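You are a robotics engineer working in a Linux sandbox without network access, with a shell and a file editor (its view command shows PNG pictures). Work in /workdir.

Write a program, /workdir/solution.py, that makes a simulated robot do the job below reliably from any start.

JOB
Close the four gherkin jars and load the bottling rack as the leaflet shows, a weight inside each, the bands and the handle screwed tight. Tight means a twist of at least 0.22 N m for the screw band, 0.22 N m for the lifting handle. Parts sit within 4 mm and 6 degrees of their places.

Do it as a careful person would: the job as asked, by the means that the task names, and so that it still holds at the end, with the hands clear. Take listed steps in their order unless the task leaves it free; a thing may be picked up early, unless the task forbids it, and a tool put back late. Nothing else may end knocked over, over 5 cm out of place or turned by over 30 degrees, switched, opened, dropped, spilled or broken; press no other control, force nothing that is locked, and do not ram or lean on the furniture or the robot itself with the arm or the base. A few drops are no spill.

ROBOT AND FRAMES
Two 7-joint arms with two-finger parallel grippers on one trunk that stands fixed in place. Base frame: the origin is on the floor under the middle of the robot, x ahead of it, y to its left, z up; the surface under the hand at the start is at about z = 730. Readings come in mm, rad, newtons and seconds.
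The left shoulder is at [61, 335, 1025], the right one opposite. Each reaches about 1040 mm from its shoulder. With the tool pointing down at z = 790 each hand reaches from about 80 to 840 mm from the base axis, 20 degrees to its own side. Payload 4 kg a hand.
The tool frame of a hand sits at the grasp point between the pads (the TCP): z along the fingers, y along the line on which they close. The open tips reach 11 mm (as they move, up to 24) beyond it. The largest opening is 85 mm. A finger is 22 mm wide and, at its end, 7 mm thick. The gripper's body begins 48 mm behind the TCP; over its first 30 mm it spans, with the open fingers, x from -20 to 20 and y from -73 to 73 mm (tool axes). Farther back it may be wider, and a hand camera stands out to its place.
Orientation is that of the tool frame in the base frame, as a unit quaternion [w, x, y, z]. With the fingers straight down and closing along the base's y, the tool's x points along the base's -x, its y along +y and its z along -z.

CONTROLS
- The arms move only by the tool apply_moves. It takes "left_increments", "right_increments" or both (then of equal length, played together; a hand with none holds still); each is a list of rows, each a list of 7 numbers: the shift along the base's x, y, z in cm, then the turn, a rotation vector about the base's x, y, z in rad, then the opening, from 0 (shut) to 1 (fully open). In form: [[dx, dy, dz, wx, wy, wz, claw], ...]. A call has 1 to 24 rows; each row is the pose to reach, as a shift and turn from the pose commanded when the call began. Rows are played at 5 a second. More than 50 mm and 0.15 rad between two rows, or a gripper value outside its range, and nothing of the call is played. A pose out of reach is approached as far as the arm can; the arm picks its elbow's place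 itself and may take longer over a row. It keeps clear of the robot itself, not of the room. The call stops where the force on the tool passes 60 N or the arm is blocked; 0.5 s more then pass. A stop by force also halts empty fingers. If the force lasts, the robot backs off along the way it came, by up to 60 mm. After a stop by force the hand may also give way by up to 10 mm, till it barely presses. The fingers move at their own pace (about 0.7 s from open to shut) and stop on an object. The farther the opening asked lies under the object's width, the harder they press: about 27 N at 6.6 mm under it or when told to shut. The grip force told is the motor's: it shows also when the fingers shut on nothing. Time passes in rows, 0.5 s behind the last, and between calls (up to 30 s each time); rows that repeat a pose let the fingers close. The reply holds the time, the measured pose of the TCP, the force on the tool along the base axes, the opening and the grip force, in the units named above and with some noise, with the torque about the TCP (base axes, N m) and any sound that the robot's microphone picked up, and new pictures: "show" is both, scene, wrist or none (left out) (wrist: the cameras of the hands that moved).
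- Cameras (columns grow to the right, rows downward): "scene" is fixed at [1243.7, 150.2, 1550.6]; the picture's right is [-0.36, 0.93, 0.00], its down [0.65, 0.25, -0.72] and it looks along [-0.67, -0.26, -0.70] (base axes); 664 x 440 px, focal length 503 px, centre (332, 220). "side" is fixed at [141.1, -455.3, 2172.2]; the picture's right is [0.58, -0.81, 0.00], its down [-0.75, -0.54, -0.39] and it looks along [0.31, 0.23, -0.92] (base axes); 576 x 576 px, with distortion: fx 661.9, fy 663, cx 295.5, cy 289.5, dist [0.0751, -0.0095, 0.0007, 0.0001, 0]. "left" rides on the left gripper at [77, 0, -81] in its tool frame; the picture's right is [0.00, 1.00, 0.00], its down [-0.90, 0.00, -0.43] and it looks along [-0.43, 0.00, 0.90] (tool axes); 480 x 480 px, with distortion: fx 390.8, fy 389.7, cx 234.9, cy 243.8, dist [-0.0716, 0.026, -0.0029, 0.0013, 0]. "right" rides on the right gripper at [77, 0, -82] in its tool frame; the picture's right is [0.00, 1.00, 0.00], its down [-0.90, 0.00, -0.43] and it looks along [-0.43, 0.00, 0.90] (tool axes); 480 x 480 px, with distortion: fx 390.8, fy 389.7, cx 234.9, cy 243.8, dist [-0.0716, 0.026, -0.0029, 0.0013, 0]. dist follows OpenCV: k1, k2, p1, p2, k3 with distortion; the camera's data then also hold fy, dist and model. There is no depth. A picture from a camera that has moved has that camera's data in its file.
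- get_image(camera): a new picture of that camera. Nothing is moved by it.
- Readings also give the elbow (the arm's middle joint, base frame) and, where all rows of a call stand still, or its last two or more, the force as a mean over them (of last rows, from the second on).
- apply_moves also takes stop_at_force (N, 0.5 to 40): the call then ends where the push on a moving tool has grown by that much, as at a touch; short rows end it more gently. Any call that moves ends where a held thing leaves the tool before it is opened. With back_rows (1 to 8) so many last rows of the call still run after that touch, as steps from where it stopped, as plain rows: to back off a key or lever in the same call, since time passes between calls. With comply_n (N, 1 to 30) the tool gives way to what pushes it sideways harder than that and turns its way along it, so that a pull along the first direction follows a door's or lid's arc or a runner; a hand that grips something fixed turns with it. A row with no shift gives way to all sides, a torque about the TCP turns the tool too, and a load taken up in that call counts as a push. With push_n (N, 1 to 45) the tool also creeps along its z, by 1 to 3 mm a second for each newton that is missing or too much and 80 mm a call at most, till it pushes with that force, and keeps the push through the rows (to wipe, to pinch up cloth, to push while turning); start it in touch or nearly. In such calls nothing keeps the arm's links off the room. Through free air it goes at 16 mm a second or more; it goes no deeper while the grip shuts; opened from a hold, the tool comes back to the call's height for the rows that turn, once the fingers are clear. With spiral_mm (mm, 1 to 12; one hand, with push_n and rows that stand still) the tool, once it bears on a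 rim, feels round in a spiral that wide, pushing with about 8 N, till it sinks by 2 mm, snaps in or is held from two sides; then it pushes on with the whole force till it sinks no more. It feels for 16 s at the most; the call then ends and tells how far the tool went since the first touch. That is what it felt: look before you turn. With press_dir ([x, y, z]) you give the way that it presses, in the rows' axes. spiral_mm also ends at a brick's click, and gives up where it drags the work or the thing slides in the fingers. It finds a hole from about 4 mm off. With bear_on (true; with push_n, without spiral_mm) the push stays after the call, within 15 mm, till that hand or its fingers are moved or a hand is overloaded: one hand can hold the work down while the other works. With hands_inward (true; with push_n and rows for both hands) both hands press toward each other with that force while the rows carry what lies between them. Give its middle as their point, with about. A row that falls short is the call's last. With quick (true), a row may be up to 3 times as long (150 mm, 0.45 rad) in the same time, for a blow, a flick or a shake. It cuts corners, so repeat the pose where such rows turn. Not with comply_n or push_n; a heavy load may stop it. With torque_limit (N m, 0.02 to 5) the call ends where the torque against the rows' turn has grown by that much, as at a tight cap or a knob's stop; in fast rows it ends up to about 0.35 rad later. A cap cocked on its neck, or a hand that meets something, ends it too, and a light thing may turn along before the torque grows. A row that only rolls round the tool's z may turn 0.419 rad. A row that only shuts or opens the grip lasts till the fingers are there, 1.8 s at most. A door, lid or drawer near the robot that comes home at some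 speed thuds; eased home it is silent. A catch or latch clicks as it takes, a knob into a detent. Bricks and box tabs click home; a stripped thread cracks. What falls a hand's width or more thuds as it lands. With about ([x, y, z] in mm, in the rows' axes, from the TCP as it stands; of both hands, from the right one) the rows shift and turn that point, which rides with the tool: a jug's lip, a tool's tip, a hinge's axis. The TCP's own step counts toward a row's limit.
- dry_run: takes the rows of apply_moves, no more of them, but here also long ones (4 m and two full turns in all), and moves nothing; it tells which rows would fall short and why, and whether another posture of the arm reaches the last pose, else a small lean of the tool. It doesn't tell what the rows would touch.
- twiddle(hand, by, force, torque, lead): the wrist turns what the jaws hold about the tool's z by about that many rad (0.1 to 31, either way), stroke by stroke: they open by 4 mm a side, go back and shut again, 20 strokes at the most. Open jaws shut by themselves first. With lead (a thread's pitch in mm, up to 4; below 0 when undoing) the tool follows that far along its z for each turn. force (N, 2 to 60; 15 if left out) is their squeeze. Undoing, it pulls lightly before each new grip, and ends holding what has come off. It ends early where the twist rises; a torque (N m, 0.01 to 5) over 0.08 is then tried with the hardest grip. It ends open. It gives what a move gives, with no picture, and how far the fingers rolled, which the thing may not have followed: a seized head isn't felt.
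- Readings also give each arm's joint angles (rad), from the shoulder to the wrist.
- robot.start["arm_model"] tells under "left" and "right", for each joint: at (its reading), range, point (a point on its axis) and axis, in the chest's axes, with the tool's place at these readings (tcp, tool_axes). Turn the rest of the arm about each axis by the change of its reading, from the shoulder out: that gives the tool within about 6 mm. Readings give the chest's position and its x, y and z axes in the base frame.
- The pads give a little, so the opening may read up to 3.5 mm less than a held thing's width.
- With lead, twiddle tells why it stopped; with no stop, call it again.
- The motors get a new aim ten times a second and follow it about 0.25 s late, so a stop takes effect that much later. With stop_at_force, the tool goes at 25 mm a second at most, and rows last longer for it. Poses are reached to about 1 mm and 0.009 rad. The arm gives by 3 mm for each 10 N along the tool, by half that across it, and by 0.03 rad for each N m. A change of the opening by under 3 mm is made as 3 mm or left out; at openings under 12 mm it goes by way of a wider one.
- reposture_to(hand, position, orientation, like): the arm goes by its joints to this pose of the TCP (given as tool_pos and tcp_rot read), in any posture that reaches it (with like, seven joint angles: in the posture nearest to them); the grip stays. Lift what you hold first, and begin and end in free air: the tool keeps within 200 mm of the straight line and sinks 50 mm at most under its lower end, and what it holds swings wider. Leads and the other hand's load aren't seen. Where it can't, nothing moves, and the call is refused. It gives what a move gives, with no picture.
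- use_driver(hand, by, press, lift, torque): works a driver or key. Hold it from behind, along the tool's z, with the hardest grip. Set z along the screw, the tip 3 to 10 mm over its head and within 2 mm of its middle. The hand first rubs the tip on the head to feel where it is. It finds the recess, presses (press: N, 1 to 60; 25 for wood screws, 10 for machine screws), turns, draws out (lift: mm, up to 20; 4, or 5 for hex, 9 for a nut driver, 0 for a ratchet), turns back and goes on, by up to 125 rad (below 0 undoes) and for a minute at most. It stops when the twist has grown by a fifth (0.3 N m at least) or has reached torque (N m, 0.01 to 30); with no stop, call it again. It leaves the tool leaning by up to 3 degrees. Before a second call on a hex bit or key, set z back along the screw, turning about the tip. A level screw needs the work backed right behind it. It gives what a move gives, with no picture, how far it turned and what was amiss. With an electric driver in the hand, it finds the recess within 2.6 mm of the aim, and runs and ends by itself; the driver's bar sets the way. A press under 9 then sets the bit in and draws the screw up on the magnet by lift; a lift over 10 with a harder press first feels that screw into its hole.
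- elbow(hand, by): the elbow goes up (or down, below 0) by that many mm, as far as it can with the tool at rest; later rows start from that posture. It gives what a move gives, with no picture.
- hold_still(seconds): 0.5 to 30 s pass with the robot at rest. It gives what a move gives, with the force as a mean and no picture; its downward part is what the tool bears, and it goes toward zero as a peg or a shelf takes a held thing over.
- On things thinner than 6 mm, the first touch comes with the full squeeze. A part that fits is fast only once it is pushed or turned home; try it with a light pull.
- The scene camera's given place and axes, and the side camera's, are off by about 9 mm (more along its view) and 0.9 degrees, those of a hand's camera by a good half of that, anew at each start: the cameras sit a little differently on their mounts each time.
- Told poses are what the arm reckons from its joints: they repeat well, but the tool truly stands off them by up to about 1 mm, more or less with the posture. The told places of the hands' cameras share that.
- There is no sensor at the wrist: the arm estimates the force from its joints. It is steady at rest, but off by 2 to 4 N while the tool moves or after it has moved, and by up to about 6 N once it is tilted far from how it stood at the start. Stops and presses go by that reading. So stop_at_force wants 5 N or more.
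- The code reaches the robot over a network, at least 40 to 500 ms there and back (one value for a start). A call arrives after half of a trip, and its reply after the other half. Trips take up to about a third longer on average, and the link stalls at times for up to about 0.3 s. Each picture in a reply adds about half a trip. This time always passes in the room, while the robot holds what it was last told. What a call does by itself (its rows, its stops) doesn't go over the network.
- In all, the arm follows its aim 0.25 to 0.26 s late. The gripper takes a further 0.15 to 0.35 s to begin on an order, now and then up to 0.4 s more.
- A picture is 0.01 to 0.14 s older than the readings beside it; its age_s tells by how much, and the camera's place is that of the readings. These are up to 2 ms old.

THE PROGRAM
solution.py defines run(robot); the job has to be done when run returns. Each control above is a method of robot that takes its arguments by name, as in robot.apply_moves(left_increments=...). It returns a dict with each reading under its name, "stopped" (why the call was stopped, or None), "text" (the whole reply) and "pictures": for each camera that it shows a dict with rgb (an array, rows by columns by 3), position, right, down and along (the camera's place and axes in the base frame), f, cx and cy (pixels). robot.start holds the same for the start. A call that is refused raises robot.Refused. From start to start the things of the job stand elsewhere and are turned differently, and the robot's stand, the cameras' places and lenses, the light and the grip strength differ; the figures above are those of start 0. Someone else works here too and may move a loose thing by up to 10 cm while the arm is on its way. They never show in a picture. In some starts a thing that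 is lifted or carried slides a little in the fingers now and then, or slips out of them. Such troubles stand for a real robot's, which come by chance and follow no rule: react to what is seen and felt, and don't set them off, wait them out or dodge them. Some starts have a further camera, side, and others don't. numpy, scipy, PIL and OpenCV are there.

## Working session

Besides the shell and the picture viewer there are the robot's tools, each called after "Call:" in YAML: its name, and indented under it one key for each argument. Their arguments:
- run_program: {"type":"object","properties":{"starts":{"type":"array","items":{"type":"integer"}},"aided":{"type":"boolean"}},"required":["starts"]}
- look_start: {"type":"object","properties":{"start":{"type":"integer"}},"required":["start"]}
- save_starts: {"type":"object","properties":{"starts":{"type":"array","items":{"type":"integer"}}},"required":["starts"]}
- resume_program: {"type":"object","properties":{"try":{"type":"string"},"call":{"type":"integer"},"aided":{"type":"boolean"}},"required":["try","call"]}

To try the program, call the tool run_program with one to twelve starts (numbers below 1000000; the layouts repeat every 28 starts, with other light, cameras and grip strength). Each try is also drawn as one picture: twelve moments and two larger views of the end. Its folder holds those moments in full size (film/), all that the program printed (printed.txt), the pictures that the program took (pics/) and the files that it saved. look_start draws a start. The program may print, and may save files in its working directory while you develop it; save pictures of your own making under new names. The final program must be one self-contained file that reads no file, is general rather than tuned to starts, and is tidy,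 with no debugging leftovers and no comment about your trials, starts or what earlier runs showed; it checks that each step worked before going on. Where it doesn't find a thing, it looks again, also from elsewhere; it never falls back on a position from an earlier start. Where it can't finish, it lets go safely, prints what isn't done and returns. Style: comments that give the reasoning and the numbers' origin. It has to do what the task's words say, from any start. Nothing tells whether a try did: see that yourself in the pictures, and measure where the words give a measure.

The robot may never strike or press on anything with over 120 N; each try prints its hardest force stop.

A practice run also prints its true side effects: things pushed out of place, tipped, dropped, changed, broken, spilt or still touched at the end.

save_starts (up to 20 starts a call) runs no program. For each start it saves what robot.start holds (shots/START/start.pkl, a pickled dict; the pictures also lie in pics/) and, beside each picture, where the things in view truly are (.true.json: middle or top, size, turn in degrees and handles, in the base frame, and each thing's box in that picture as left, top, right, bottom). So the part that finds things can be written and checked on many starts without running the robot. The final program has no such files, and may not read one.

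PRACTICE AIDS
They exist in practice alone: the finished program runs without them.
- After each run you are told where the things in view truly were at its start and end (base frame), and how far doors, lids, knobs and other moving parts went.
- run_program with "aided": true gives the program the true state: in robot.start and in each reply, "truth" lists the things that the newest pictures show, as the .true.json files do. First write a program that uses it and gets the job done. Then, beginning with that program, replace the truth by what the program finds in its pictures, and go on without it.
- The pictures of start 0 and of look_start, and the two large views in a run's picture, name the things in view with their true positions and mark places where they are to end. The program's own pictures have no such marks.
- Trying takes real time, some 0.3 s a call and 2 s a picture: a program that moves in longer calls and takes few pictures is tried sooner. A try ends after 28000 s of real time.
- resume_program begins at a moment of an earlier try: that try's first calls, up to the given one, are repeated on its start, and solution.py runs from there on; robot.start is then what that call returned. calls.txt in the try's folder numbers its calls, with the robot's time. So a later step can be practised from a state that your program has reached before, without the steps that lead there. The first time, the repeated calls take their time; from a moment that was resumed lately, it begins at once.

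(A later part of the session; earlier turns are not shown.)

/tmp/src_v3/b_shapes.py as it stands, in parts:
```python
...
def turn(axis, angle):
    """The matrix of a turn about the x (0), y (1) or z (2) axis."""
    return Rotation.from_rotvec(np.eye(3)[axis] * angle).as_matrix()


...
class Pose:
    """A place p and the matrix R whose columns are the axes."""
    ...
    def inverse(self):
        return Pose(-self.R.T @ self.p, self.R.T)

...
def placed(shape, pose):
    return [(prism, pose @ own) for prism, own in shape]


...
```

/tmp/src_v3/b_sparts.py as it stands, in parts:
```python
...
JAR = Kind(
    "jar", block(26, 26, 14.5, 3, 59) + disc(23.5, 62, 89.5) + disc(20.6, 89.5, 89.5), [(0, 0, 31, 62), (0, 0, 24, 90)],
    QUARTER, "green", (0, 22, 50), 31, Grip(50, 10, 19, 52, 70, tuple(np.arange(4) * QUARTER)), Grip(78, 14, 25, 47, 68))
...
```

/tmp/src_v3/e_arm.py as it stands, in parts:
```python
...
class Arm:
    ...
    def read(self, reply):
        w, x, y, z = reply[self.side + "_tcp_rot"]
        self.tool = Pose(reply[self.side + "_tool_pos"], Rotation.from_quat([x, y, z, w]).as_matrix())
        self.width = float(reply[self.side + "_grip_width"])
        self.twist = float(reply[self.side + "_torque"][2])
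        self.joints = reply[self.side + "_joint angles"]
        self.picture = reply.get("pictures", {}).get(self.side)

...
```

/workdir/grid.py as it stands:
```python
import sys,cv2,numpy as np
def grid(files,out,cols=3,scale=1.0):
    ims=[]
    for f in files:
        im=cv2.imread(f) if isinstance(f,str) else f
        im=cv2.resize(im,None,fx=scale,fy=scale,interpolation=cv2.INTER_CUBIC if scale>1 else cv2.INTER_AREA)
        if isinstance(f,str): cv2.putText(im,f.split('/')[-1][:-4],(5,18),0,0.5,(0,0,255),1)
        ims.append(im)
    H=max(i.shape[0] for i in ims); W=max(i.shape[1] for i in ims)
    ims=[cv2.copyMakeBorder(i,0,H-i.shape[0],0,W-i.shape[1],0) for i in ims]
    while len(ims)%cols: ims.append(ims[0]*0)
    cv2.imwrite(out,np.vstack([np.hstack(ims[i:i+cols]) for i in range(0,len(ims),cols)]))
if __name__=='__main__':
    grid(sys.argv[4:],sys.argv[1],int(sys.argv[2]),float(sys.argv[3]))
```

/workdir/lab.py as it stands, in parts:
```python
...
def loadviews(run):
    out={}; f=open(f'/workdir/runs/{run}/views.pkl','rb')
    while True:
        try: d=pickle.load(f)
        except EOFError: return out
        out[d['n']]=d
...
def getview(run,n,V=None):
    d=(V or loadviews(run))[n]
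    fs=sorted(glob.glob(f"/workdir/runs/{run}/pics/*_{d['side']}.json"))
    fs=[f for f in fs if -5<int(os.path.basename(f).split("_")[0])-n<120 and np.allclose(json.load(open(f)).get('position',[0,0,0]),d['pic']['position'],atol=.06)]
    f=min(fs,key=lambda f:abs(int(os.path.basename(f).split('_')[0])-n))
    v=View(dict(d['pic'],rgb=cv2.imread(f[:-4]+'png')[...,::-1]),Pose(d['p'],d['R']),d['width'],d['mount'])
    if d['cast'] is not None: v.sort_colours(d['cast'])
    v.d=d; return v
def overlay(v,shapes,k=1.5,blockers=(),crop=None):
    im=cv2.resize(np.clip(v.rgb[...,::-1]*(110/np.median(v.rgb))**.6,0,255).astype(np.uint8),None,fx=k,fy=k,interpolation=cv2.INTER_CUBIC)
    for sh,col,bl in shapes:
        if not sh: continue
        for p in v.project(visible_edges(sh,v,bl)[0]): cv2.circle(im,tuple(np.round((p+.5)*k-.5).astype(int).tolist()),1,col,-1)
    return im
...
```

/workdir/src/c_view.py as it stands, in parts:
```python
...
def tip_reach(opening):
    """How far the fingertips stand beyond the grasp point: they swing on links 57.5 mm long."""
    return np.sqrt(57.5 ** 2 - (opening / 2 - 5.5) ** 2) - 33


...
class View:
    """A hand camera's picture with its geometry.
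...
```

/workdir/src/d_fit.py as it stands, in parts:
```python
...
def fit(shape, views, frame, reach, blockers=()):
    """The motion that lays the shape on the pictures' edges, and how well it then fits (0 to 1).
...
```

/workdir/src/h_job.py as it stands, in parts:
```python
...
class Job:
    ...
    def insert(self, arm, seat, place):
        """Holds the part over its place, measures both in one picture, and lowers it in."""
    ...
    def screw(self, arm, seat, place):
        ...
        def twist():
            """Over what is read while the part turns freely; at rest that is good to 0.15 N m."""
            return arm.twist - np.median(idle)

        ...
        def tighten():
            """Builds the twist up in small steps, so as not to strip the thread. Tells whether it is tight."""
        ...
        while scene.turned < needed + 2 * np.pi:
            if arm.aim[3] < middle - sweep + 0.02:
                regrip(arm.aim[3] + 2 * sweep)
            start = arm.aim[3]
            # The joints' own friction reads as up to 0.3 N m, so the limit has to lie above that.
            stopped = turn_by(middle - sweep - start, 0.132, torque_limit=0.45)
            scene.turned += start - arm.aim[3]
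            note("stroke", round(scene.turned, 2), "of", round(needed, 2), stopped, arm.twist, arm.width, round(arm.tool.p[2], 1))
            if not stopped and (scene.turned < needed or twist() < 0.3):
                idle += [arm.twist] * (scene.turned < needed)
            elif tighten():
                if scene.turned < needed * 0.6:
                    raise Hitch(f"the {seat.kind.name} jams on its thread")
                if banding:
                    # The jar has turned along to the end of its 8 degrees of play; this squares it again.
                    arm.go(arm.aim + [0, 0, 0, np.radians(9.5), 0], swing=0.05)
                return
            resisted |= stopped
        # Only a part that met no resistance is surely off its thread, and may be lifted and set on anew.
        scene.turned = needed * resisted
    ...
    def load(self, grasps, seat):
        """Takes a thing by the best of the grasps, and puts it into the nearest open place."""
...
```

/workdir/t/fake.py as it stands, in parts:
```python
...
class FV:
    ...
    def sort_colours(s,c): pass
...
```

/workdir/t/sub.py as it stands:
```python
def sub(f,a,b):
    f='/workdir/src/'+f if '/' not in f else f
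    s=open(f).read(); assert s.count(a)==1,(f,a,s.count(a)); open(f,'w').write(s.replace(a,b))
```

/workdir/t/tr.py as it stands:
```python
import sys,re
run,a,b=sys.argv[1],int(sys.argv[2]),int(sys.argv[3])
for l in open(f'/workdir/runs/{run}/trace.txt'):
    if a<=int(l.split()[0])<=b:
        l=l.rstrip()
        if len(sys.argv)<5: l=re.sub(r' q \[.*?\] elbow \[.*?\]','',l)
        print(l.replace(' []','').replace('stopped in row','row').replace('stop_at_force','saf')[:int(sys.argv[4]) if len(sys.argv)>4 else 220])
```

Call:
run_program:
  starts: [35,102,103,104,106,108]

```text
start 35: the program crashed; ended at 478 s after 171 calls; force stops 0; side effects: gr band is still touched; picture: runs/021_start35/film.png
truly, at the start (base frame, mm): bottling rack middle [773.0, 89.0, 799.0], turned 11.0 degrees; square gherkin jar middle [648.0, 267.0, 775.0], turned -165.0 degrees; pickle weight middle [628.0, 36.0, 740.0], turned 18.0 degrees; glass lid middle [388.0, -219.0, 736.0], turned 83.0 degrees; square gherkin jar middle [488.0, 55.0, 775.0], turned -63.0 degrees; pickle weight middle [479.0, 244.0, 740.0], turned 32.0 degrees; glass lid middle [425.0, 477.0, 736.0], turned 146.0 degrees; square gherkin jar middle [847.0, 269.0, 775.0], turned 164.0 degrees; pickle weight middle [678.0, 455.0, 740.0], turned -165.0 degrees; glass lid middle [496.0, 321.0, 736.0], turned 51.0 degrees; square gherkin jar middle [582.0, 533.0, 775.0], turned -141.0 degrees; pickle weight middle [484.0, 137.0, 740.0], turned 172.0 degrees; glass lid middle [781.0, 411.0, 736.0], turned -90.0 degrees; hold-down ring middle [482.0, -361.0, 739.0], turned -179.0 degrees; screw band middle [559.0, -196.0, 741.0], turned -179.0 degrees; screw band middle [663.0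, -101.0, 741.0], turned -49.0 degrees
truly, at the end (base frame, mm): bottling rack middle [551.0, 21.0, 799.0], turned 9.0 degrees; square gherkin jar middle [497.0, 61.0, 782.0], turned -172.0 degrees; pickle weight middle [511.0, -34.0, 809.0], turned 54.0 degrees; glass lid middle [511.0, -33.0, 827.0], turned 156.0 degrees; square gherkin jar middle [605.0, -17.0, 782.0], turned -81.0 degrees; pickle weight middle [498.0, 62.0, 809.0], turned 10.0 degrees; glass lid middle [497.0, 61.0, 827.0], turned 87.0 degrees; square gherkin jar middle [512.0, -33.0, 782.0], turned -178.0 degrees; pickle weight middle [590.0, 76.0, 809.0], turned 92.0 degrees; glass lid middle [590.0, 75.0, 827.0], turned -45.0 degrees; square gherkin jar middle [590.0, 75.0, 782.0], turned 99.0 degrees; pickle weight middle [605.0, -16.0, 809.0], turned 114.0 degrees; glass lid middle [606.0, -18.0, 827.0], turned -81.0 degrees; hold-down ring middle [482.0, -361.0, 739.0], turned -179.0 degrees; screw band middle [512.0, -33.0, 830.0], turned 159.0 degrees; screw band middle [663.0, -101.0, 741.0], turned -49.0 degrees
Traceback (most recent call last):
  File "solution.py", line 1680, in run
    job.work()
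    ~~~~~~~~^^
  File "solution.py", line 1668, in work
    if self.attempt(self.advance):
       ~~~~~~~~~~~~^^^^^^^^^^^^^^
  File "solution.py", line 1654, in attempt
    step(*arguments)
    ~~~~^^^^^^^^^^^^
  File "solution.py", line 1627, in advance
    return self.load(grasps, seat)
           ~~~~~~~~~^^^^^^^^^^^^^^
  File "solution.py", line 1542, in load
    self.screw(arm, seat, place)
    ~~~~~~~~~~^^^^^^^^^^^^^^^^^^
  File "solution.py", line 1516, in screw
    idle += [arm.twist] * (scene.turned < needed)
            ~~~~~~~~~~~~^~~~~~~~~~~~~~~~~~~~~~~~~
TypeError: can't multiply sequence by non-int of type 'numpy.bool'

start 102: the program crashed; ended at 446 s after 165 calls; force stops 0; side effects: gr band is still touched; picture: runs/021_start102/film.png
truly, at the start (base frame, mm): bottling rack middle [609.0, 28.0, 799.0], turned -87.0 degrees; square gherkin jar middle [624.0, 559.0, 775.0], turned 27.0 degrees; pickle weight middle [807.0, 43.0, 740.0], turned 79.0 degrees; glass lid middle [450.0, 297.0, 736.0], turned 129.0 degrees; square gherkin jar middle [594.0, 295.0, 775.0], turned -154.0 degrees; pickle weight middle [582.0, 424.0, 740.0], turned 1.0 degrees; glass lid middle [444.0, 90.0, 736.0], turned 163.0 degrees; square gherkin jar middle [738.0, 392.0, 775.0], turned 2.0 degrees; pickle weight middle [685.0, 211.0, 740.0], turned 9.0 degrees; glass lid middle [512.0, 380.0, 736.0], turned -107.0 degrees; square gherkin jar middle [785.0, 294.0, 775.0], turned 50.0 degrees; pickle weight middle [503.0, 522.0, 740.0], turned 20.0 degrees; glass lid middle [512.0, 181.0, 736.0], turned 177.0 degrees; hold-down ring middle [474.0, -314.0, 739.0], turned -101.0 degrees; screw band middle [585.0, -178.0, 741.0], turned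 2.0 degrees; screw band middle [449.0, -89.0, 741.0], turned 15.0 degrees
truly, at the end (base frame, mm): bottling rack middle [531.0, 50.0, 799.0], turned -88.0 degrees; square gherkin jar middle [577.0, 98.0, 782.0], turned -88.0 degrees; pickle weight middle [485.0, 0.0, 809.0], turned 99.0 degrees; glass lid middle [577.0, 98.0, 827.0], turned 27.0 degrees; square gherkin jar middle [482.0, 94.0, 782.0], turned -177.0 degrees; pickle weight middle [577.0, 99.0, 809.0], turned -113.0 degrees; glass lid middle [482.0, 94.0, 827.0], turned 158.0 degrees; square gherkin jar middle [580.0, 4.0, 782.0], turned 2.0 degrees; pickle weight middle [579.0, 5.0, 809.0], turned 101.0 degrees; glass lid middle [487.0, 1.0, 827.0], turned -99.0 degrees; square gherkin jar middle [486.0, 1.0, 782.0], turned 86.0 degrees; pickle weight middle [482.0, 95.0, 809.0], turned -35.0 degrees; glass lid middle [581.0, 4.0, 827.0], turned 173.0 degrees; hold-down ring middle [474.0, -314.0, 739.0], turned -101.0 degrees; screw band middle [585.0, -178.0, 741.0], turned 2.0 degrees; screw band middle [487.0, 1.0, 830.0], turned 85.0 degrees
Traceback (most recent call last):
  File "solution.py", line 1680, in run
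    job.work()
    ~~~~~~~~^^
  File "solution.py", line 1668, in work
    if self.attempt(self.advance):
       ~~~~~~~~~~~~^^^^^^^^^^^^^^
  File "solution.py", line 1654, in attempt
    step(*arguments)
    ~~~~^^^^^^^^^^^^
  File "solution.py", line 1627, in advance
    return self.load(grasps, seat)
           ~~~~~~~~~^^^^^^^^^^^^^^
  File "solution.py", line 1542, in load
    self.screw(arm, seat, place)
    ~~~~~~~~~~^^^^^^^^^^^^^^^^^^
  File "solution.py", line 1516, in screw
    idle += [arm.twist] * (scene.turned < needed)
            ~~~~~~~~~~~~^~~~~~~~~~~~~~~~~~~~~~~~~
TypeError: can't multiply sequence by non-int of type 'numpy.bool'

start 103: the program crashed; ended at 423 s after 153 calls; force stops 0; side effects: gr band is still touched; picture: runs/021_start103/film.png
truly, at the start (base frame, mm): bottling rack middle [630.0, -37.0, 799.0], turned 85.0 degrees; square gherkin jar middle [542.0, 137.0, 775.0], turned 28.0 degrees; pickle weight middle [505.0, 240.0, 740.0], turned -62.0 degrees; glass lid middle [704.0, 132.0, 736.0], turned -106.0 degrees; square gherkin jar middle [647.0, 224.0, 775.0], turned -135.0 degrees; pickle weight middle [492.0, 430.0, 740.0], turned -109.0 degrees; glass lid middle [434.0, 284.0, 736.0], turned -99.0 degrees; square gherkin jar middle [773.0, 289.0, 775.0], turned -1.0 degrees; pickle weight middle [824.0, 70.0, 740.0], turned 3.0 degrees; glass lid middle [881.0, 205.0, 736.0], turned 167.0 degrees; square gherkin jar middle [882.0, 309.0, 775.0], turned -121.0 degrees; pickle weight middle [729.0, 383.0, 740.0], turned 179.0 degrees; glass lid middle [635.0, 360.0, 736.0], turned -125.0 degrees; hold-down ring middle [532.0, -518.0, 739.0], turned 148.0 degrees; screw band middle [625.0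, -281.0, 741.0], turned -19.0 degrees; screw band middle [788.0, -95.0, 741.0], turned 73.0 degrees
truly, at the end (base frame, mm): bottling rack middle [576.0, 1.0, 799.0], turned 87.0 degrees; square gherkin jar middle [533.0, 50.0, 782.0], turned -2.0 degrees; pickle weight middle [626.0, 46.0, 809.0], turned -160.0 degrees; glass lid middle [621.0, -49.0, 827.0], turned -35.0 degrees; square gherkin jar middle [625.0, 46.0, 782.0], turned 176.0 degrees; pickle weight middle [532.0, 50.0, 809.0], turned -155.0 degrees; glass lid middle [533.0, 50.0, 827.0], turned -117.0 degrees; square gherkin jar middle [621.0, -49.0, 782.0], turned -10.0 degrees; pickle weight middle [528.0, -45.0, 809.0], turned 24.0 degrees; glass lid middle [528.0, -44.0, 827.0], turned -168.0 degrees; square gherkin jar middle [528.0, -44.0, 782.0], turned -94.0 degrees; pickle weight middle [621.0, -48.0, 809.0], turned -112.0 degrees; glass lid middle [625.0, 45.0, 827.0], turned 130.0 degrees; hold-down ring middle [532.0, -518.0, 739.0], turned 148.0 degrees; screw band middle [621.0, -49.0, 829.0], turned -130.0 degrees; screw band middle [788.0, -95.0, 741.0], turned 73.0 degrees
Traceback (most recent call last):
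  File "solution.py", line 1680, in run
    job.work()
    ~~~~~~~~^^
  File "solution.py", line 1668, in work
    if self.attempt(self.advance):
       ~~~~~~~~~~~~^^^^^^^^^^^^^^
  File "solution.py", line 1654, in attempt
    step(*arguments)
    ~~~~^^^^^^^^^^^^
  File "solution.py", line 1627, in advance
    return self.load(grasps, seat)
           ~~~~~~~~~^^^^^^^^^^^^^^
  File "solution.py", line 1542, in load
    self.screw(arm, seat, place)
    ~~~~~~~~~~^^^^^^^^^^^^^^^^^^
  File "solution.py", line 1516, in screw
    idle += [arm.twist] * (scene.turned < needed)
            ~~~~~~~~~~~~^~~~~~~~~~~~~~~~~~~~~~~~~
TypeError: can't multiply sequence by non-int of type 'numpy.bool'

start 104: the program crashed; ended at 522 s after 156 calls; force stops 0; side effects: gr band is still touched; picture: runs/021_start104/film.png
truly, at the start (base frame, mm): bottling rack middle [567.0, -29.0, 799.0], turned -91.0 degrees; square gherkin jar middle [807.0, 277.0, 775.0], turned -36.0 degrees; pickle weight middle [381.0, 381.0, 740.0], turned -112.0 degrees; glass lid middle [414.0, -10.0, 736.0], turned -21.0 degrees; square gherkin jar middle [753.0, 130.0, 775.0], turned 25.0 degrees; pickle weight middle [412.0, 130.0, 740.0], turned -139.0 degrees; glass lid middle [418.0, -144.0, 736.0], turned -2.0 degrees; square gherkin jar middle [541.0, 432.0, 775.0], turned 20.0 degrees; pickle weight middle [560.0, 334.0, 740.0], turned 148.0 degrees; glass lid middle [547.0, 192.0, 736.0], turned 168.0 degrees; square gherkin jar middle [642.0, 263.0, 775.0], turned -87.0 degrees; pickle weight middle [373.0, 303.0, 740.0], turned -85.0 degrees; glass lid middle [474.0, 248.0, 736.0], turned -101.0 degrees; hold-down ring middle [459.0, -365.0, 739.0], turned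 -88.0 degrees; screw band middle [739.0, -75.0, 741.0], turned -43.0 degrees; screw band middle [621.0, -210.0, 741.0], turned 140.0 degrees
truly, at the end (base frame, mm): bottling rack middle [567.0, -29.0, 799.0], turned -91.0 degrees; square gherkin jar middle [519.0, -75.0, 782.0], turned -8.0 degrees; pickle weight middle [521.0, 19.0, 809.0], turned -158.0 degrees; glass lid middle [613.0, -79.0, 827.0], turned 115.0 degrees; square gherkin jar middle [613.0, -77.0, 782.0], turned 0.0 degrees; pickle weight middle [518.0, -75.0, 809.0], turned -90.0 degrees; glass lid middle [519.0, -76.0, 827.0], turned 56.0 degrees; square gherkin jar middle [521.0, 18.0, 782.0], turned 0.0 degrees; pickle weight middle [614.0, 18.0, 809.0], turned 38.0 degrees; glass lid middle [616.0, 16.0, 827.0], turned 73.0 degrees; square gherkin jar middle [615.0, 17.0, 782.0], turned 179.0 degrees; pickle weight middle [613.0, -78.0, 809.0], turned -1.0 degrees; glass lid middle [521.0, 17.0, 827.0], turned -123.0 degrees; hold-down ring middle [459.0, -365.0, 739.0], turned -88.0 degrees; screw band middle [739.0, -75.0, 741.0], turned -43.0 degrees; screw band middle [621.0, -210.0, 741.0], turned 140.0 degrees
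Setback: the weight is no longer where it was
Traceback (most recent call last):
  File "solution.py", line 1680, in run
    job.work()
    ~~~~~~~~^^
  File "solution.py", line 1668, in work
    if self.attempt(self.advance):
       ~~~~~~~~~~~~^^^^^^^^^^^^^^
  File "solution.py", line 1654, in attempt
    step(*arguments)
    ~~~~^^^^^^^^^^^^
  File "solution.py", line 1627, in advance
    return self.load(grasps, seat)
           ~~~~~~~~~^^^^^^^^^^^^^^
  File "solution.py", line 1542, in load
    self.screw(arm, seat, place)
    ~~~~~~~~~~^^^^^^^^^^^^^^^^^^
  File "solution.py", line 1516, in screw
    idle += [arm.twist] * (scene.turned < needed)
            ~~~~~~~~~~~~^~~~~~~~~~~~~~~~~~~~~~~~~
TypeError: can't multiply sequence by non-int of type 'numpy.bool'

start 106: the program ran to its end; ended at 581 s after 189 calls; force stops 0; side effects: none; picture: runs/021_start106/film.png
truly, at the start (base frame, mm): bottling rack middle [610.0, -50.0, 799.0], turned -90.0 degrees; square gherkin jar middle [466.0, 53.0, 775.0], turned -153.0 degrees; pickle weight middle [550.0, 156.0, 740.0], turned 38.0 degrees; glass lid middle [419.0, -80.0, 736.0], turned -161.0 degrees; square gherkin jar middle [788.0, 353.0, 775.0], turned 161.0 degrees; pickle weight middle [391.0, 88.0, 740.0], turned 72.0 degrees; glass lid middle [443.0, 168.0, 736.0], turned 90.0 degrees; square gherkin jar middle [413.0, 296.0, 775.0], turned -24.0 degrees; pickle weight middle [575.0, 90.0, 740.0], turned 174.0 degrees; glass lid middle [758.0, 479.0, 736.0], turned 80.0 degrees; square gherkin jar middle [607.0, 299.0, 775.0], turned 147.0 degrees; pickle weight middle [872.0, 83.0, 740.0], turned -108.0 degrees; glass lid middle [500.0, 461.0, 736.0], turned 78.0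 degrees; hold-down ring middle [477.0, -331.0, 739.0], turned 103.0 degrees; screw band middle [717.0, -240.0, 741.0], turned 157.0 degrees; screw band middle [687.0, -341.0, 741.0], turned 21.0 degrees
truly, at the end (base frame, mm): bottling rack middle [550.0, -30.0, 799.0], turned -93.0 degrees; square gherkin jar middle [659.0, 139.0, 775.0], turned -153.0 degrees; pickle weight middle [579.0, 89.0, 740.0], turned 61.0 degrees; glass lid middle [419.0, -80.0, 736.0], turned -161.0 degrees; square gherkin jar middle [788.0, 353.0, 775.0], turned 161.0 degrees; pickle weight middle [391.0, 88.0, 740.0], turned 72.0 degrees; glass lid middle [443.0, 168.0, 736.0], turned 90.0 degrees; square gherkin jar middle [506.0, 19.0, 782.0], turned -3.0 degrees; pickle weight middle [504.0, 214.0, 740.0], turned 174.0 degrees; glass lid middle [758.0, 479.0, 736.0], turned 80.0 degrees; square gherkin jar middle [610.0, 237.0, 756.0], turned -112.0 degrees; pickle weight middle [872.0, 83.0, 740.0], turned -108.0 degrees; glass lid middle [500.0, 461.0, 736.0], turned 78.0 degrees; hold-down ring middle [477.0, -331.0, 739.0], turned 103.0 degrees; screw band middle [717.0, -240.0, 741.0], turned 157.0 degrees; screw band middle [687.0, -341.0, 741.0], turned 21.0 degrees
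Setback: the rack isn't where it was
Setback: the jar has slipped
Setback: the jar didn't stay where it was set down
Setback: the jar isn't seen in its place
Setback: the jar isn't seen in its place
Setback: the jar isn't seen in its place
Setback: the jar is no longer where it was
Not done: 3 x jar, 4 x weight, 4 x lid, 4 x band, 1 x ring, 1 x handle

start 108: the program ran to its end; ended at 445 s after 136 calls; force stops 0; side effects: none; picture: runs/021_start108/film.png
truly, at the start (base frame, mm): bottling rack middle [588.0, -8.0, 799.0], turned -11.0 degrees; square gherkin jar middle [751.0, 162.0, 775.0], turned 10.0 degrees; pickle weight middle [537.0, 433.0, 740.0], turned -124.0 degrees; glass lid middle [667.0, 158.0, 736.0], turned -143.0 degrees; square gherkin jar middle [548.0, 539.0, 775.0], turned -42.0 degrees; pickle weight middle [623.0, 285.0, 740.0], turned -128.0 degrees; glass lid middle [549.0, 208.0, 736.0], turned 4.0 degrees; square gherkin jar middle [612.0, 442.0, 775.0], turned 84.0 degrees; pickle weight middle [502.0, 331.0, 740.0], turned -98.0 degrees; glass lid middle [425.0, 181.0, 736.0], turned -111.0 degrees; square gherkin jar middle [790.0, 257.0, 775.0], turned -127.0 degrees; pickle weight middle [749.0, 409.0, 740.0], turned -160.0 degrees; glass lid middle [394.0, 341.0, 736.0], turned -161.0 degrees; hold-down ring middle [494.0, -384.0, 739.0], turned -173.0 degrees; screw band middle [473.0, -233.0, 741.0], turned -109.0 degrees; screw band middle [569.0, -194.0, 741.0], turned -70.0 degrees
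truly, at the end (base frame, mm): bottling rack middle [588.0, -8.0, 799.0], turned -11.0 degrees; square gherkin jar middle [751.0, 162.0, 775.0], turned 10.0 degrees; pickle weight middle [537.0, 433.0, 740.0], turned -124.0 degrees; glass lid middle [705.0, 124.0, 736.0], turned -134.0 degrees; square gherkin jar middle [552.0, 46.0, 782.0], turned -101.0 degrees; pickle weight middle [669.0, 145.0, 740.0], turned -45.0 degrees; glass lid middle [549.0, 208.0, 736.0], turned 4.0 degrees; square gherkin jar middle [439.0, -147.0, 756.0], turned -11.0 degrees; pickle weight middle [502.0, 331.0, 740.0], turned -98.0 degrees; glass lid middle [425.0, 181.0, 736.0], turned -111.0 degrees; square gherkin jar middle [790.0, 257.0, 775.0], turned -127.0 degrees; pickle weight middle [749.0, 409.0, 740.0], turned -160.0 degrees; glass lid middle [394.0, 341.0, 736.0], turned -161.0 degrees; hold-down ring middle [494.0, -384.0, 739.0], turned -173.0 degrees; screw band middle [473.0, -233.0, 741.0], turned -109.0 degrees; screw band middle [569.0, -194.0, 741.0], turned -70.0 degrees
Setback: the jar has slipped
Setback: the jar isn't seen in its place
Setback: the jar isn't seen in its place
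Setback: the jar isn't seen in its place
Setback: the jar isn't seen in its place
Not done: 3 x jar, 4 x weight, 4 x lid, 4 x band, 1 x ring, 1 x handle
```

```bash
cd /workdir; python3 - <<'EOF'
import sys; sys.path.insert(0,'t')
from sub import sub
sub('h_job.py','''            if not stopped and (scene.turned < needed or twist() < 0.3):
                idle += [arm.twist] * (scene.turned < needed)
            elif tighten():
''','''            if not stopped and scene.turned < needed:
                idle.append(arm.twist)
            elif (stopped or twist() > 0.3) and tighten():
''')
EOF
for s in 106 108; do echo == $s; grep -vE " (find|elbow|mount|light) " runs/021_start$s/notes.txt | cut -c1-150 | head -60; done; cat t/slips.py
```

```text
== 106
24 74 scene [('rack', 611, -50), ('band', 687, -341), ('band', 717, -240), ('band', 624, -481), ('band', 490, -480), ('lid', 420, -80), ('lid', 443, 1
25 88 look jar left 0.61 [466.1  52.7] [-0.8  0.4] -2.5 lean 0 merit 8.9
31 102 down jar 0.61 [-0.6 -0.9] -0.8
33 111 look weight right 0.72 [575.8  89.5] [-0.1  0. ] 0.0 lean 0 merit 7.2
39 123 down weight 0.72 [ 4.7 -5.8] 0.0
40 127 look rack right 0.7 [610.6 -50.3] [-0.2 -0. ] 0.0 lean 0 merit 7.7
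47 144 rack 0.69 [-0.87  0.  ] -0.42
49 152 look jar left 0.6 [413.8 295.8] [0.  0.2] -1.4 lean 0 merit 9.8
52 163 load jar 0.39 [-1.9  1.   0. ] 0.0 slid 0.54 [ 0.4  0.6 -6.6]
52 163 rack 0.22 [-2.12 -3.88] -3.06
52 163 HITCH the rack isn't where it was
56 172 down jar 0.64 [0.1 0.8] 0.3
73 219 scene [('rack', 577, -117), ('band', 687, -341), ('band', 491, -480), ('band', 717, -240), ('band', 623, -480), ('lid', 420, -80), ('lid', 500,
74 233 look rack right 0.68 [ 576.8 -117. ] [-0.5 -0.2] 0.2 lean 0 merit 10.3
81 250 rack 0.71 [-0.   -0.15] -0.62
82 253 look rack right 0.68 [562.6 -73.6] [-0.6  0.1] 0.0 lean 0 merit 9.9
89 270 rack 0.7 [ 0.58 -0.15] 0.1
91 279 look jar left 0.64 [459.9 300.3] [-0.1 -0.6] 1.4 lean 0 merit 9.9
94 289 load jar 0.46 [0.5 1.1 0. ] -0.0 slid 0.45 [ 0.6  1.2 -0.2]
94 289 rack 0.63 [ 0.32 -0.42] 0.19
95 293 insert jar (-47, 47) try 0 proud -0.1
97 296 rack 0.69 [0.63 0.62] -0.17
97 296 green 0.6
98 300 look jar left 0.6 [607.4 298.7] [ 0.1 -0.2] 0.0 lean 0 merit 7.5
101 311 slip jar 45.2 [602.  15. 779.]
101 311 HITCH the jar has slipped
105 320 down jar 0.33 [10.   3.3] 12.0
105 320 HITCH the jar didn't stay where it was set down
123 370 scene [('rack', 551, -30), ('band', 717, -240), ('band', 688, -341), ('band', 623, -481), ('band', 491, -480), ('lid', 420, -80), ('lid', 443,
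124 383 rack 0.7 [-0.88 -0.25] 0.17
124 383 green 0.0
124 383 HITCH the jar isn't seen in its place
141 432 scene [('rack', 551, -30), ('band', 717, -240), ('band', 624, -481), ('band', 688, -341), ('band', 490, -480), ('lid', 443, 167), ('lid', 420,
142 444 rack 0.69 [-0.38  0.12] 0.17
142 444 green 0.22
142 444 HITCH the jar isn't seen in its place
159 497 scene [('rack', 550, -30), ('band', 688, -341), ('band', 717, -240), ('band', 623, -481), ('band', 490, -480), ('lid', 443, 167), ('lid', 420,
160 508 rack 0.7 [-0.62  0.5 ] 0.08
160 508 green 0.12
160 508 HITCH the jar isn't seen in its place
177 557 scene [('rack', 550, -30), ('band', 717, -240), ('band', 687, -341), ('band', 624, -480), ('band', 491, -480), ('lid', 444, 167), ('lid', 420,
179 573 look jar left 0.36 [608.9 255.7] [-0.7  0.1] -1.2 lean 0 merit 17.6
179 573 HITCH the jar is no longer where it was
== 108
24 72 scene [('rack', 588, -9), ('band', 569, -194), ('band', 659, -346), ('band', 675, -188), ('band', 473, -232), ('lid', 667, 157), ('lid', 425, 18
25 86 look jar left 0.65 [547.8 537.6] [-0.4 -0.2] 2.9 lean 0 merit 7.9
29 99 load jar 0.55 [-1.5  1.1 -0. ] -0.0 slid 0.56 [-1.1  1.  -0.6]
29 99 rack 0.7 [ 0.42 -0.73] 0.38
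30 102 insert jar (47, 47) try 0 proud 0.2
32 105 rack 0.73 [-0.38  0.12] -0.0
32 105 green 0.65
33 110 look jar left 0.59 [612.2 440.6] [0.2 0.6] -1.1 lean 0 merit 7.8
36 121 slip jar 46.9 [644.  30. 777.]
36 121 HITCH the jar has slipped
40 132 down jar 0.37 [ 3.4 -1.3] -7.4
72 231 scene [('rack', 588, -9), ('band', 660, -346), ('band', 676, -187), ('band', 473, -232), ('band', 569, -194), ('lid', 425, 180), ('lid', 394, 3
73 248 rack 0.73 [-0.12  1.  ] 0.08
73 248 green 0.13
73 248 HITCH the jar isn't seen in its place
90 297 scene [('rack', 588, -9), ('band', 660, -347), ('band', 676, -187), ('band', 569, -194), ('band', 472, -232), ('lid', 425, 180), ('lid', 549, 2
92 312 rack 0.71 [0.25 1.  ] -0.08
92 312 green 0.3
92 312 HITCH the jar isn't seen in its place
109 362 scene [('rack', 588, -9), ('band', 659, -347), ('band', 473, -232), ('band', 675, -187), ('band', 569, -194), ('lid', 549, 207), ('lid', 425, 
110 374 rack 0.7 [0.25 0.88] 0.08
110 374 green 0.04
110 374 HITCH the jar isn't seen in its place
127 424 scene [('rack', 588, -9), ('band', 676, -187), ('band', 569, -194), ('band', 659, -346), ('band', 472, -232), ('lid', 549, 207), ('lid', 425, 
128 436 rack 0.73 [0.25 1.25] -0.0
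128 436 green 0.14
128 436 HITCH the jar isn't seen in its place
import sys,glob,re
for pat in sys.argv[1:]:
  for d in sorted(glob.glob(f'/workdir/runs/{pat}*')):
    T=open(d+'/trace.txt').read().splitlines()
    for i,l in enumerate(T):
        if 'left the tool' in l:
            print(d.split('/')[-1])
            for m in T[i-1:i+1]:
                m=re.sub(r' q \[.*?\] elbow \[.*?\]| rot [\d.]+| T [-\d.]+|; the commanded.*?\[|\(\w+ hand\): the held thing left the tool','',m); print('   ',m.replace(' []','')[:230])
```

```bash
cd /workdir; python3 t/tr.py 021_start106 98 106 300 | sed -E 's/ q \[.*\] elbow \[[^]]*\]//'; python3 t/tr.py 021_start108 33 41 300| sed -E 's/ q \[.*\] elbow \[[^]]*\]//';  python3 t/tr.py 021_start106 40 48 200 | sed -E 's/ q \[.*//'; ls runs/021_start106/pics | awk -F_ '$1>=98 && $1<=112' | grep png; ls runs/021_start108/pics | awk -F_ '$1>=33 && $1<=46' | grep png; sed -n 100,112p runs/021_start106/calls.txt | cut -c1-200
```

```text
98 300.3 left 16 aim [607.34, 298.89, 885.72, 2.57, 0.0] err [-0.6, 0.2, -0.1] rot 0.4 w 70.5 F [-0.6, 0.7, -0.2] T -0.08  
99 305.0 left 8 aim [607.43, 298.7, 790.72, 2.57, 0.0] err [0.8, -0.5, 0.3] rot 0.2 w 70.5 F [-1.4, 1.9, 0.7] T -0.02 {'saf': 8.0} 
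100 307.1 left 2 aim [607.43, 298.7, 790.72, 2.57, 0.0] err [0.8, -0.4, 0.5] rot 0.2 w 51.9 F [-0.8, 2.0, 0.8] T -0.07  
101 311.3 left 18 aim [600.48, 13.78, 837.7, 1.52, -0.0] err [1.3, 0.3, 2.1] rot 0.5 w 45.2 F [-2.0, 3.7, 0.9] T -0.26  
102 314.6 left 13 aim [600.19, 239.13, 855.2, 1.52, -0.0] err [0.5, -0.3, -0.1] rot 0.3 w 45.2 F [-2.0, 1.3, -3.2] T -0.25  
103 316.9 left 7 aim [600.19, 239.13, 813.2, 1.52, -0.0] err [0.9, -0.4, 1.7] rot 0.1 w 45.2 F [-0.4, 2.7, -0.2] T -0.06 {'saf': 7.0} 
104 318.3 left 2 aim [600.19, 239.13, 813.2, 1.52, -0.0] err [0.7, -0.4, 0.3] rot 0.1 w 67.9 F [-0.1, 3.5, -0.5] T -0.07  
105 320.1 left 6 aim [600.9, 238.7, 880.3, 1.52, 0.0] err [-0.3, 0.3, -0.1] rot 0.0 w 67.9 F [-1.7, 1.5, 1.6] T -0.33  
106 321.6 left 2 aim [600.9, 238.7, 880.3, 1.52, 0.0] err [-0.3, 0.4, -0.0] rot 0.0 w 76.0 F [-1.7, 1.6, 1.9] T -0.33  
33 109.7 left 18 aim [612.03, 439.99, 885.72, 3.03, 0.0] err [-0.4, -0.4, -0.2] rot 0.1 w 70.4 F [-0.8, -1.3, -1.6] T -0.04  
34 114.3 left 8 aim [612.22, 440.55, 790.72, 3.02, 0.0] err [0.6, -0.3, 0.1] rot 0.1 w 70.4 F [-0.8, -1.3, 0.8] T 0.03 {'saf': 8.0} 
35 116.2 left 2 aim [612.22, 440.55, 790.72, 3.02, 0.0] err [0.7, -0.1, 0.3] rot 0.2 w 52.0 F [-0.1, -1.1, 0.9] T 0.06  
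36 121.2 left 22 aim [643.04, 27.59, 837.5, 1.39, -0.0] err [0.8, 0.9, 0.9] rot 0.5 w 46.9 F [0.7, 1.4, -0.9] T 0.01  
37 126.8 left 24 aim [440.07, -140.7, 855.0, 1.39, -0.0] err [0.4, -0.2, 0.2] rot 0.0 w 46.9 F [-1.2, -1.1, -2.4] T 0.06  
38 129.0 left 7 aim [440.07, -140.7, 813.0, 1.39, -0.0] err [-0.1, -0.6, 0.3] rot 0.2 w 46.9 F [-0.2, -0.7, -0.2] T 0.02 {'saf': 7.0} 
39 130.3 left 2 aim [440.07, -140.7, 813.0, 1.39, -0.0] err [0.0, -0.1, 0.5] rot 0.2 w 68.3 F [-0.5, -0.7, 1.4] T -0.06  
40 132.1 left 6 aim [440.1, -140.8, 880.5, 1.39, -0.0] err [0.5, 0.1, -0.5] rot 0.0 w 68.3 F [0.4, -0.6, -1.6] T -0.09  
41 133.5 left 2 aim [440.1, -140.8, 880.5, 1.39, -0.0] err [0.5, 0.2, -0.6] rot 0.0 w 76.5 F [0.3, -0.7, -1.6] T -0.08  
40 126.7 right 16 aim [610.75, -50.27, 937.45, -2.72, 0.0] err [0.0, 0.1, -0.2] rot 0.3 w 49.6 F [0.2, 0.2, -0.9] T -0.23
41 131.8 right 8 aim [610.56, -50.27, 833.45, -2.72, 0.0] err [-0.4, 0.2, -0.3] rot 0.5 w 49.6 F [-0.5, -0.2, -0.4] T -0.15
42 133.4 right 2 aim [610.56, -50.27, 833.45, -2.72, 0.0] err [-0.3, 0.2, -0.2] rot 0.5 w 15.9 F [-0.5, -0.1, -0.4] T -0.2
43 134.8 right 4 aim [610.56, -50.27, 844.45, -2.72, 0.0] err [-0.6, -0.3, -7.1] rot 0.7 w 15.9 F [-0.6, -0.2, -14.2] T -0.14
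44 138.1 right 10 aim [549.81, -30.0, 844.45, -2.72, 0.0] err [-0.5, 0.2, -0.6] rot 0.7 w 15.9 F [-0.2, 0.9, -14.2] T -0.13
45 139.9 right 5 aim [549.81, -30.0, 833.45, -2.72, 0.0] err [-0.4, 0.1, 1.1] rot 0.6 w 15.9 F [0.0, -0.9, -12.9] T -0.07
46 142.2 right 2 aim [549.81, -30.0, 833.45, -2.72, 0.0] err [-0.7, -0.2, -0.5] rot 0.3 w 49.6 F [0.1, 1.4, 0.3] T -0.2
47 144.4 right 8 aim [549.1, -30.2, 942.9, -2.73, -0.0] err [0.6, 0.4, 0.6] rot 0.6 w 49.6 F [0.9, -1.0, -0.6] T -0.04
48 149.5 right 18 aim [510.0, -450.0, 970.0, -3.39, 0.0] err [0.1, -0.5, 0.6] rot 0.5 w 85.3 F [0.2, -1.3, -0.5] T -0.18
098_right.png
102_right.png
110_right.png
111_right.png
033_right.png
036_left.png
043_left.png
100 300.3 s apply_moves
101 305.0 s apply_moves
102 307.1 s apply_moves
103 311.3 s apply_moves
104 314.6 s apply_moves
105 316.9 s apply_moves
106 318.3 s apply_moves
107 320.1 s apply_moves
108 321.6 s apply_moves
109 323.0 s apply_moves
110 328.8 s apply_moves
111 329.8 s apply_moves
112 331.8 s apply_moves
```

```bash
cd /workdir; ls runs/021_start106/pics | grep png | tr '\n' ' ' | cut -c1-900; echo; ls runs/021_start108/pics | grep png | tr '\n' ' ' | cut -c1-600
```

```text
000_left.png 000_right.png 000_scene.png 000_side.png 007_left.png 008_left.png 010_left.png 011_left.png 013_left.png 014_left.png 015_left.png 017_left.png 018_left.png 021_right.png 023_right.png 024_right.png 026_right.png 027_right.png 029_right.png 030_right.png 031_right.png 033_right.png 036_left.png 045_left.png 048_right.png 056_right.png 057_right.png 066_right.png 069_left.png 073_left.png 078_left.png 083_left.png 084_left.png 085_left.png 087_left.png 088_left.png 089_left.png 092_right.png 093_right.png 094_right.png 095_right.png 097_right.png 098_right.png 102_right.png 110_right.png 111_right.png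 119_right.png 123_left.png 126_left.png 130_left.png 131_left.png 134_left.png 139_left.png 145_left.png 146_left.png 147_left.png 148_left.png 149_left.png 150_left.png 153_right.png 154_right.png 155_right.png 156_right.png 157_right.png 158_right.png 161_right.png 167_left.p

000_left.png 000_right.png 000_scene.png 000_side.png 007_left.png 008_left.png 010_left.png 011_left.png 013_left.png 014_left.png 015_left.png 017_left.png 018_left.png 021_right.png 023_right.png 024_right.png 026_right.png 027_right.png 029_right.png 030_right.png 031_right.png 033_right.png 036_left.png 043_left.png 047_left.png 048_left.png 053_left.png 058_left.png 065_left.png 066_left.png 067_left.png 069_left.png 070_left.png 071_left.png 074_right.png 075_right.png 076_right.png 078_right.png 079_right.png 080_right.png 083_left.png 085_left.png 086_left.png 087_left.png 089_left.pn
```

```bash
cd /workdir; python3 -c "
import cv2,grid
fs=['106/pics/130_left','106/pics/131_left','106/pics/134_left','106/pics/139_left','108/pics/048_left','108/pics/053_left','108/pics/058_left','108/pics/065_left']
grid.grid([cv2.putText(cv2.resize(cv2.imread(f'runs/021_start{f}.png'),(400,400)),f[:3]+f[8:12],(5,20),0,.7,(0,0,255),2) for f in fs],'/tmp/g.png',4)"
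```

```text
(no output)
```

View /tmp/g.png

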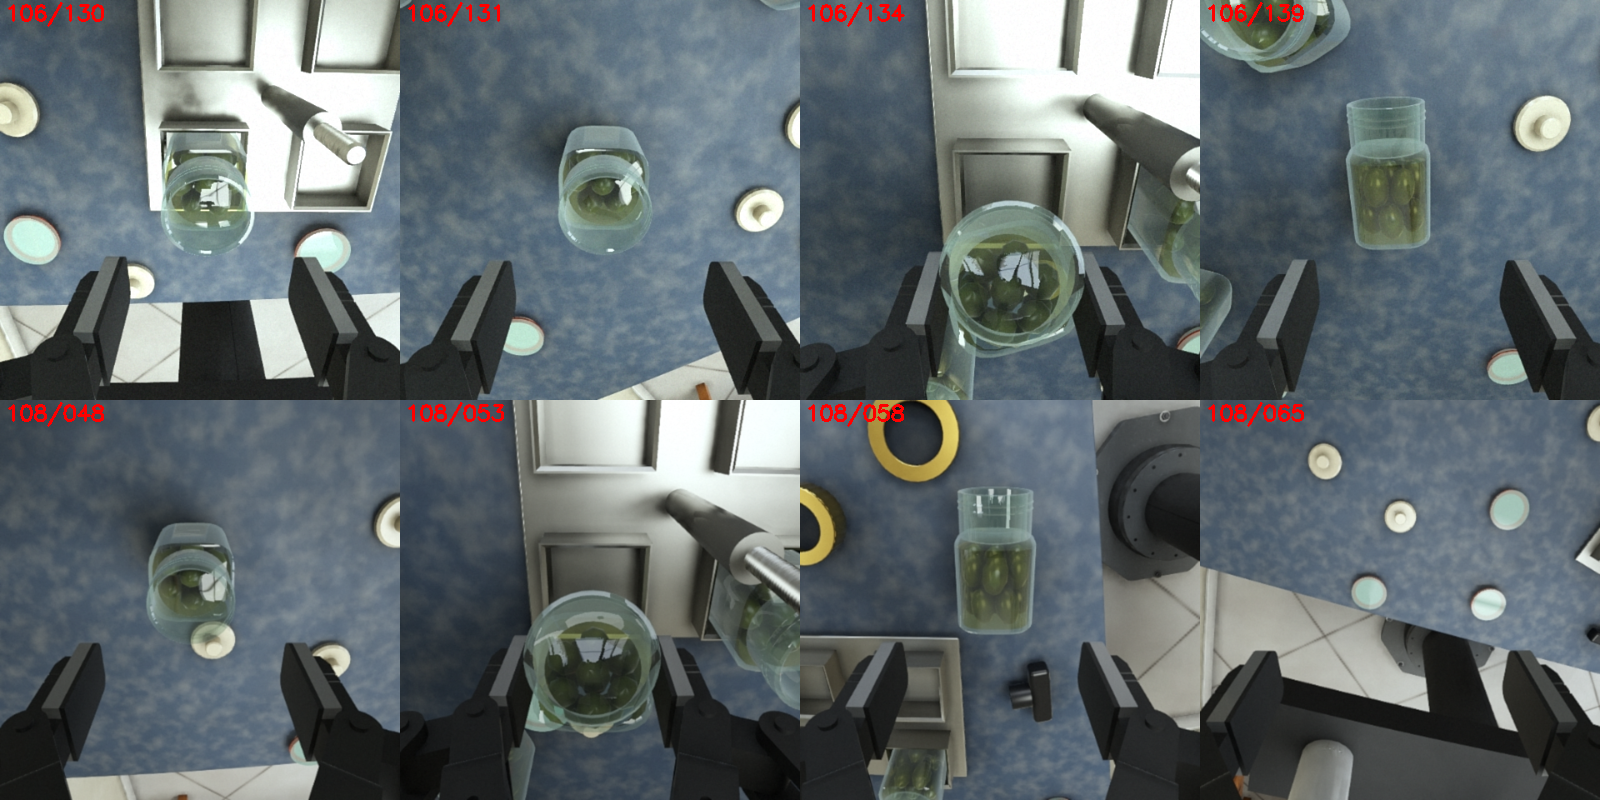

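```bash
cd /workdir; cat > t/slides.py <<'EOF'
import glob,re,sys
for pat in sys.argv[1:]:
  for d in sorted(glob.glob(f'runs/{pat}*')):
    try: L=open(d+'/notes.txt').read().splitlines()
    except: continue
    ev=[];n=0
    for l in L:
        w=l.split()
        if w[2]=='look': n+=1
        m=re.match(r'\d+ \d+ load (\w+) (\S+) .* slid (\S+) \[(.*)\]',l)
        if m and float(m[3])>float(m[2])+.035 and float(m[4].split()[2])<-2.5: ev.append(f"{m[1]}{float(m[4].split()[2]):.0f}")
        if w[2]=='slip': ev.append(f"SLIP-{w[3]}(w{w[4]})@{w[0]}")
        if w[2]=='swung': ev.append('swung'+w[-1])
    print(d[5:],'takes',n,' '.join(ev))
EOF
python3 t/slides.py 015 016 017 018 020 021
```

```text
015_start0 takes 24 
015_start1 takes 9 
015_start14 takes 29 
017_start17 takes 16 
017_start2 takes 29 
017_start25 takes 17 
017_start29 takes 28 
017_start35 takes 21 
017_start42 takes 17 
018_start17 takes 32 swung3.6
018_start2 takes 30 jar-6 SLIP-jar(w0.0)@114
018_start25 takes 12 
018_start35 takes 10 
018_start42 takes 28 jar-6
020_start100 takes 25 
020_start101 takes 29 
020_start102 takes 0 
020_start103 takes 44 swung3.5
020_start104 takes 19 
020_start105 takes 27 
020_start106 takes 37 jar-4 SLIP-weight(w0.0)@94
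020_start108 takes 22 handle-16
020_start25 takes 27 
020_start35 takes 0 
021_start102 takes 19 jar-5 jar-4 jar-6
021_start103 takes 18 
021_start104 takes 16 
021_start106 takes 9 jar-7 SLIP-jar(w45.2)@101
021_start108 takes 2 SLIP-jar(w46.9)@36
021_start35 takes 20 jar-3
```

```bash
cd /workdir; python3 t/slips.py 017 018 020 021 | cut -c1-250 | head -50
```

```text
017_start17
    128 424.5 left 2 aim [531.57, 377.9, 768.98, 3.14, 0.0] err [-0.2, -0.2, -0.5] w 13.6 F [0.3, -0.4, 1.1]  
    129 429.0 left 22 aim [579.83, -64.7, 879.5, 3.84, 0.0] err [-4.1, 5.9, 3.5] w 0.0 F [0.7, -0.2, 0.5]  STOP stopped in row 19 ]
017_start2
    154 496.0 left 2 aim [565.34, 180.65, 756.61, 2.93, 0.0] err [0.6, 0.1, 0.2] w 46.4 F [0.2, 0.6, 2.0]  
    155 497.6 left 20 aim [511.6, -53.3, 867.8, 3.33, 0.0] err [-33.5, 201.1, -94.6] w 25.3 F [0.6, -0.4, -0.5]  STOP stopped in row 5 ]
017_start35
    107 339.8 left 2 aim [840.61, 270.06, 821.22, 3.12, 0.42] err [0.2, -0.6, 0.1] w 45.3 F [-0.3, 0.2, 1.0]  
    108 341.8 left 8 aim [714.31, 279.52, 836.3, 3.12, 0.42] err [3.7, -0.1, 1.1] w 26.4 F [-0.2, 0.0, -1.0]  STOP stopped in row 7 ]
017_start35
    170 529.6 left 2 aim [425.22, 478.13, 756.61, 3.56, 0.0] err [-0.2, -0.1, -0.0] w 46.5 F [-1.1, 0.9, -0.7]  
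    171 535.4 left 24 aim [610.9, 6.59, 879.71, 3.47, 0.0] err [0.2, -0.4, -0.0] w 33.9 F [-0.8, 1.7, -1.1]  STOP stopped in row 24 ]
017_start35
    205 668.3 right 2 aim [387.25, -219.14, 756.61, -3.14, 0.0] err [0.5, -0.3, -0.1] w 45.9 F [0.7, -0.2, -1.7]  
    206 671.1 right 24 aim [589.66, 73.52, 867.5, -4.43, 0.0] err [-247.6, -50.5, -88.2] w 28.8 F [0.8, -0.3, -2.2]  STOP stopped in row 11 'heard: crash']
017_start35
    241 814.8 left 24 aim [604.9, -18.91, 867.5, 3.46, 0.0] err [-0.3, 0.1, -0.3] w 45.9 F [-0.9, 1.4, -0.5]  
    242 817.1 left 7 aim [603.43, -20.62, 843.5, 3.46, 0.0] err [1.0, 0.1, 13.8] w 0.0 F [-1.5, 0.5, -0.4] {'stop_at_force': 8.0} STOP stopped in row 5 ]
018_start2
    113 396.3 left 2 aim [722.76, 176.46, 780.72, 2.61, 0.0] err [1.0, -0.7, 2.1] w 51.9 F [2.1, 0.1, 3.6]  
    114 398.6 left 21 aim [514.58, -57.44, 829.3, 3.16, 0.01] err [61.8, 222.3, -2.4] w 0.0 F [0.1, 0.3, 1.2]  STOP stopped in row 7 ]
020_start106
    93 280.1 left 2 aim [495.1, 225.94, 762.48, 2.93, 0.0] err [-0.3, -0.1, -0.2] w 13.9 F [-2.7, 2.0, 1.3]  
    94 281.6 left 17 aim [598.78, 17.21, 877.3, 1.26, 0.0] err [-39.5, 198.5, -99.9] w 0.0 F [-0.7, 1.7, 0.1]  STOP stopped in row 5 ]
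```

```bash
cd /workdir; cat > t/ev_hang.py <<'EOF'
from lab import *
import re
def rawview(run,pic,n,mount_n):
    V=loadviews(run); d=V[mount_n]
    j=json.load(open(f'runs/{run}/pics/{pic}.json'))
    base=dict(d['pic']); base.update({k:j[k] for k in ('position','right','down','along')})
    base['rgb']=cv2.imread(f'runs/{run}/pics/{pic}.png')[...,::-1]
    v0=getview(run,mount_n,V); rel=v0.told.inverse()@v0.tool
    v=View(base,Pose(),n,d['mount']); v=View(base,v.told@rel,n,d['mount']); v.sort_colours(d['cast']); return v
if __name__=='__main__':
  ims=[]
  for run,pic,w,mn in (('021_start106','134_left',45.2,98),('021_start108','053_left',46.9,33)):
    v=rawview(run,pic,w,mn); t0=time.time()
    pinch=Pose(v.tool([0,0,tip_reach(47)-8]),turn(2,v.tool.yaw))
    res=[]
    for tilt in np.arange(-60,61,15):
      for yaw in (0,30,60):
        pose=pinch@Pose(R=turn(1,np.radians(tilt))@turn(2,np.radians(yaw)))@Pose([0,0,-78])
        c,s=fit(placed(JAR.shape,pose),[v],pinch,(10,0,12,0,9,0))
        res.append((s,tilt,yaw,c@pose))
    res.sort(key=lambda r:-r[0]); print(run,'%.1fs'%(time.time()-t0))
    for s,tilt,yaw,p in res[:8]: print('  ',round(s,2),tilt,yaw,'lean',round(np.degrees(np.arctan2(*(pinch.inverse()@p).R[[0,2],2]))),(pinch.inverse()@p)([0,0,78]).round(1))
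    ims.append(overlay(v,[(placed(JAR.shape,res[0][3]),(0,0,255),[])],1.5))
  grid.grid(ims,'/tmp/g.png',2)
EOF
PYTHONPATH=$PYTHONPATH:/workdir python3 t/ev_hang.py
```

```text
021_start106 0.4s
   0.64 -30 30 lean -38 [-4.1 -0.  -4.8]
   0.63 -45 30 lean -38 [-4.1 -0.  -4.7]
   0.63 -45 60 lean -40 [-4.2  0.  -4.9]
   0.63 -30 60 lean -40 [-4.1 -0.  -5. ]
   0.62 -45 0 lean -41 [-4.1 -0.  -4.5]
   0.61 -30 0 lean -39 [-4.2 -0.  -4.7]
   0.57 -60 30 lean -49 [-1.5 -0.  -9.1]
   0.56 -60 0 lean -54 [-1.3 -0.  -9.5]
021_start108 0.3s
   0.63 -45 0 lean -41 [-4.   0.  -1.7]
   0.63 -30 0 lean -38 [-4.1  0.  -2.3]
   0.62 -30 60 lean -38 [-4.1  0.  -2.3]
   0.62 -45 60 lean -37 [-4.1  0.  -2.5]
   0.61 -30 30 lean -37 [-4.1 -0.  -2.3]
   0.61 -45 30 lean -38 [-4.2  0.  -2.2]
   0.57 -15 30 lean -24 [-5.7 -0.  -2.6]
   0.55 -60 0 lean -53 [  1.2   0.  -12.7]
```

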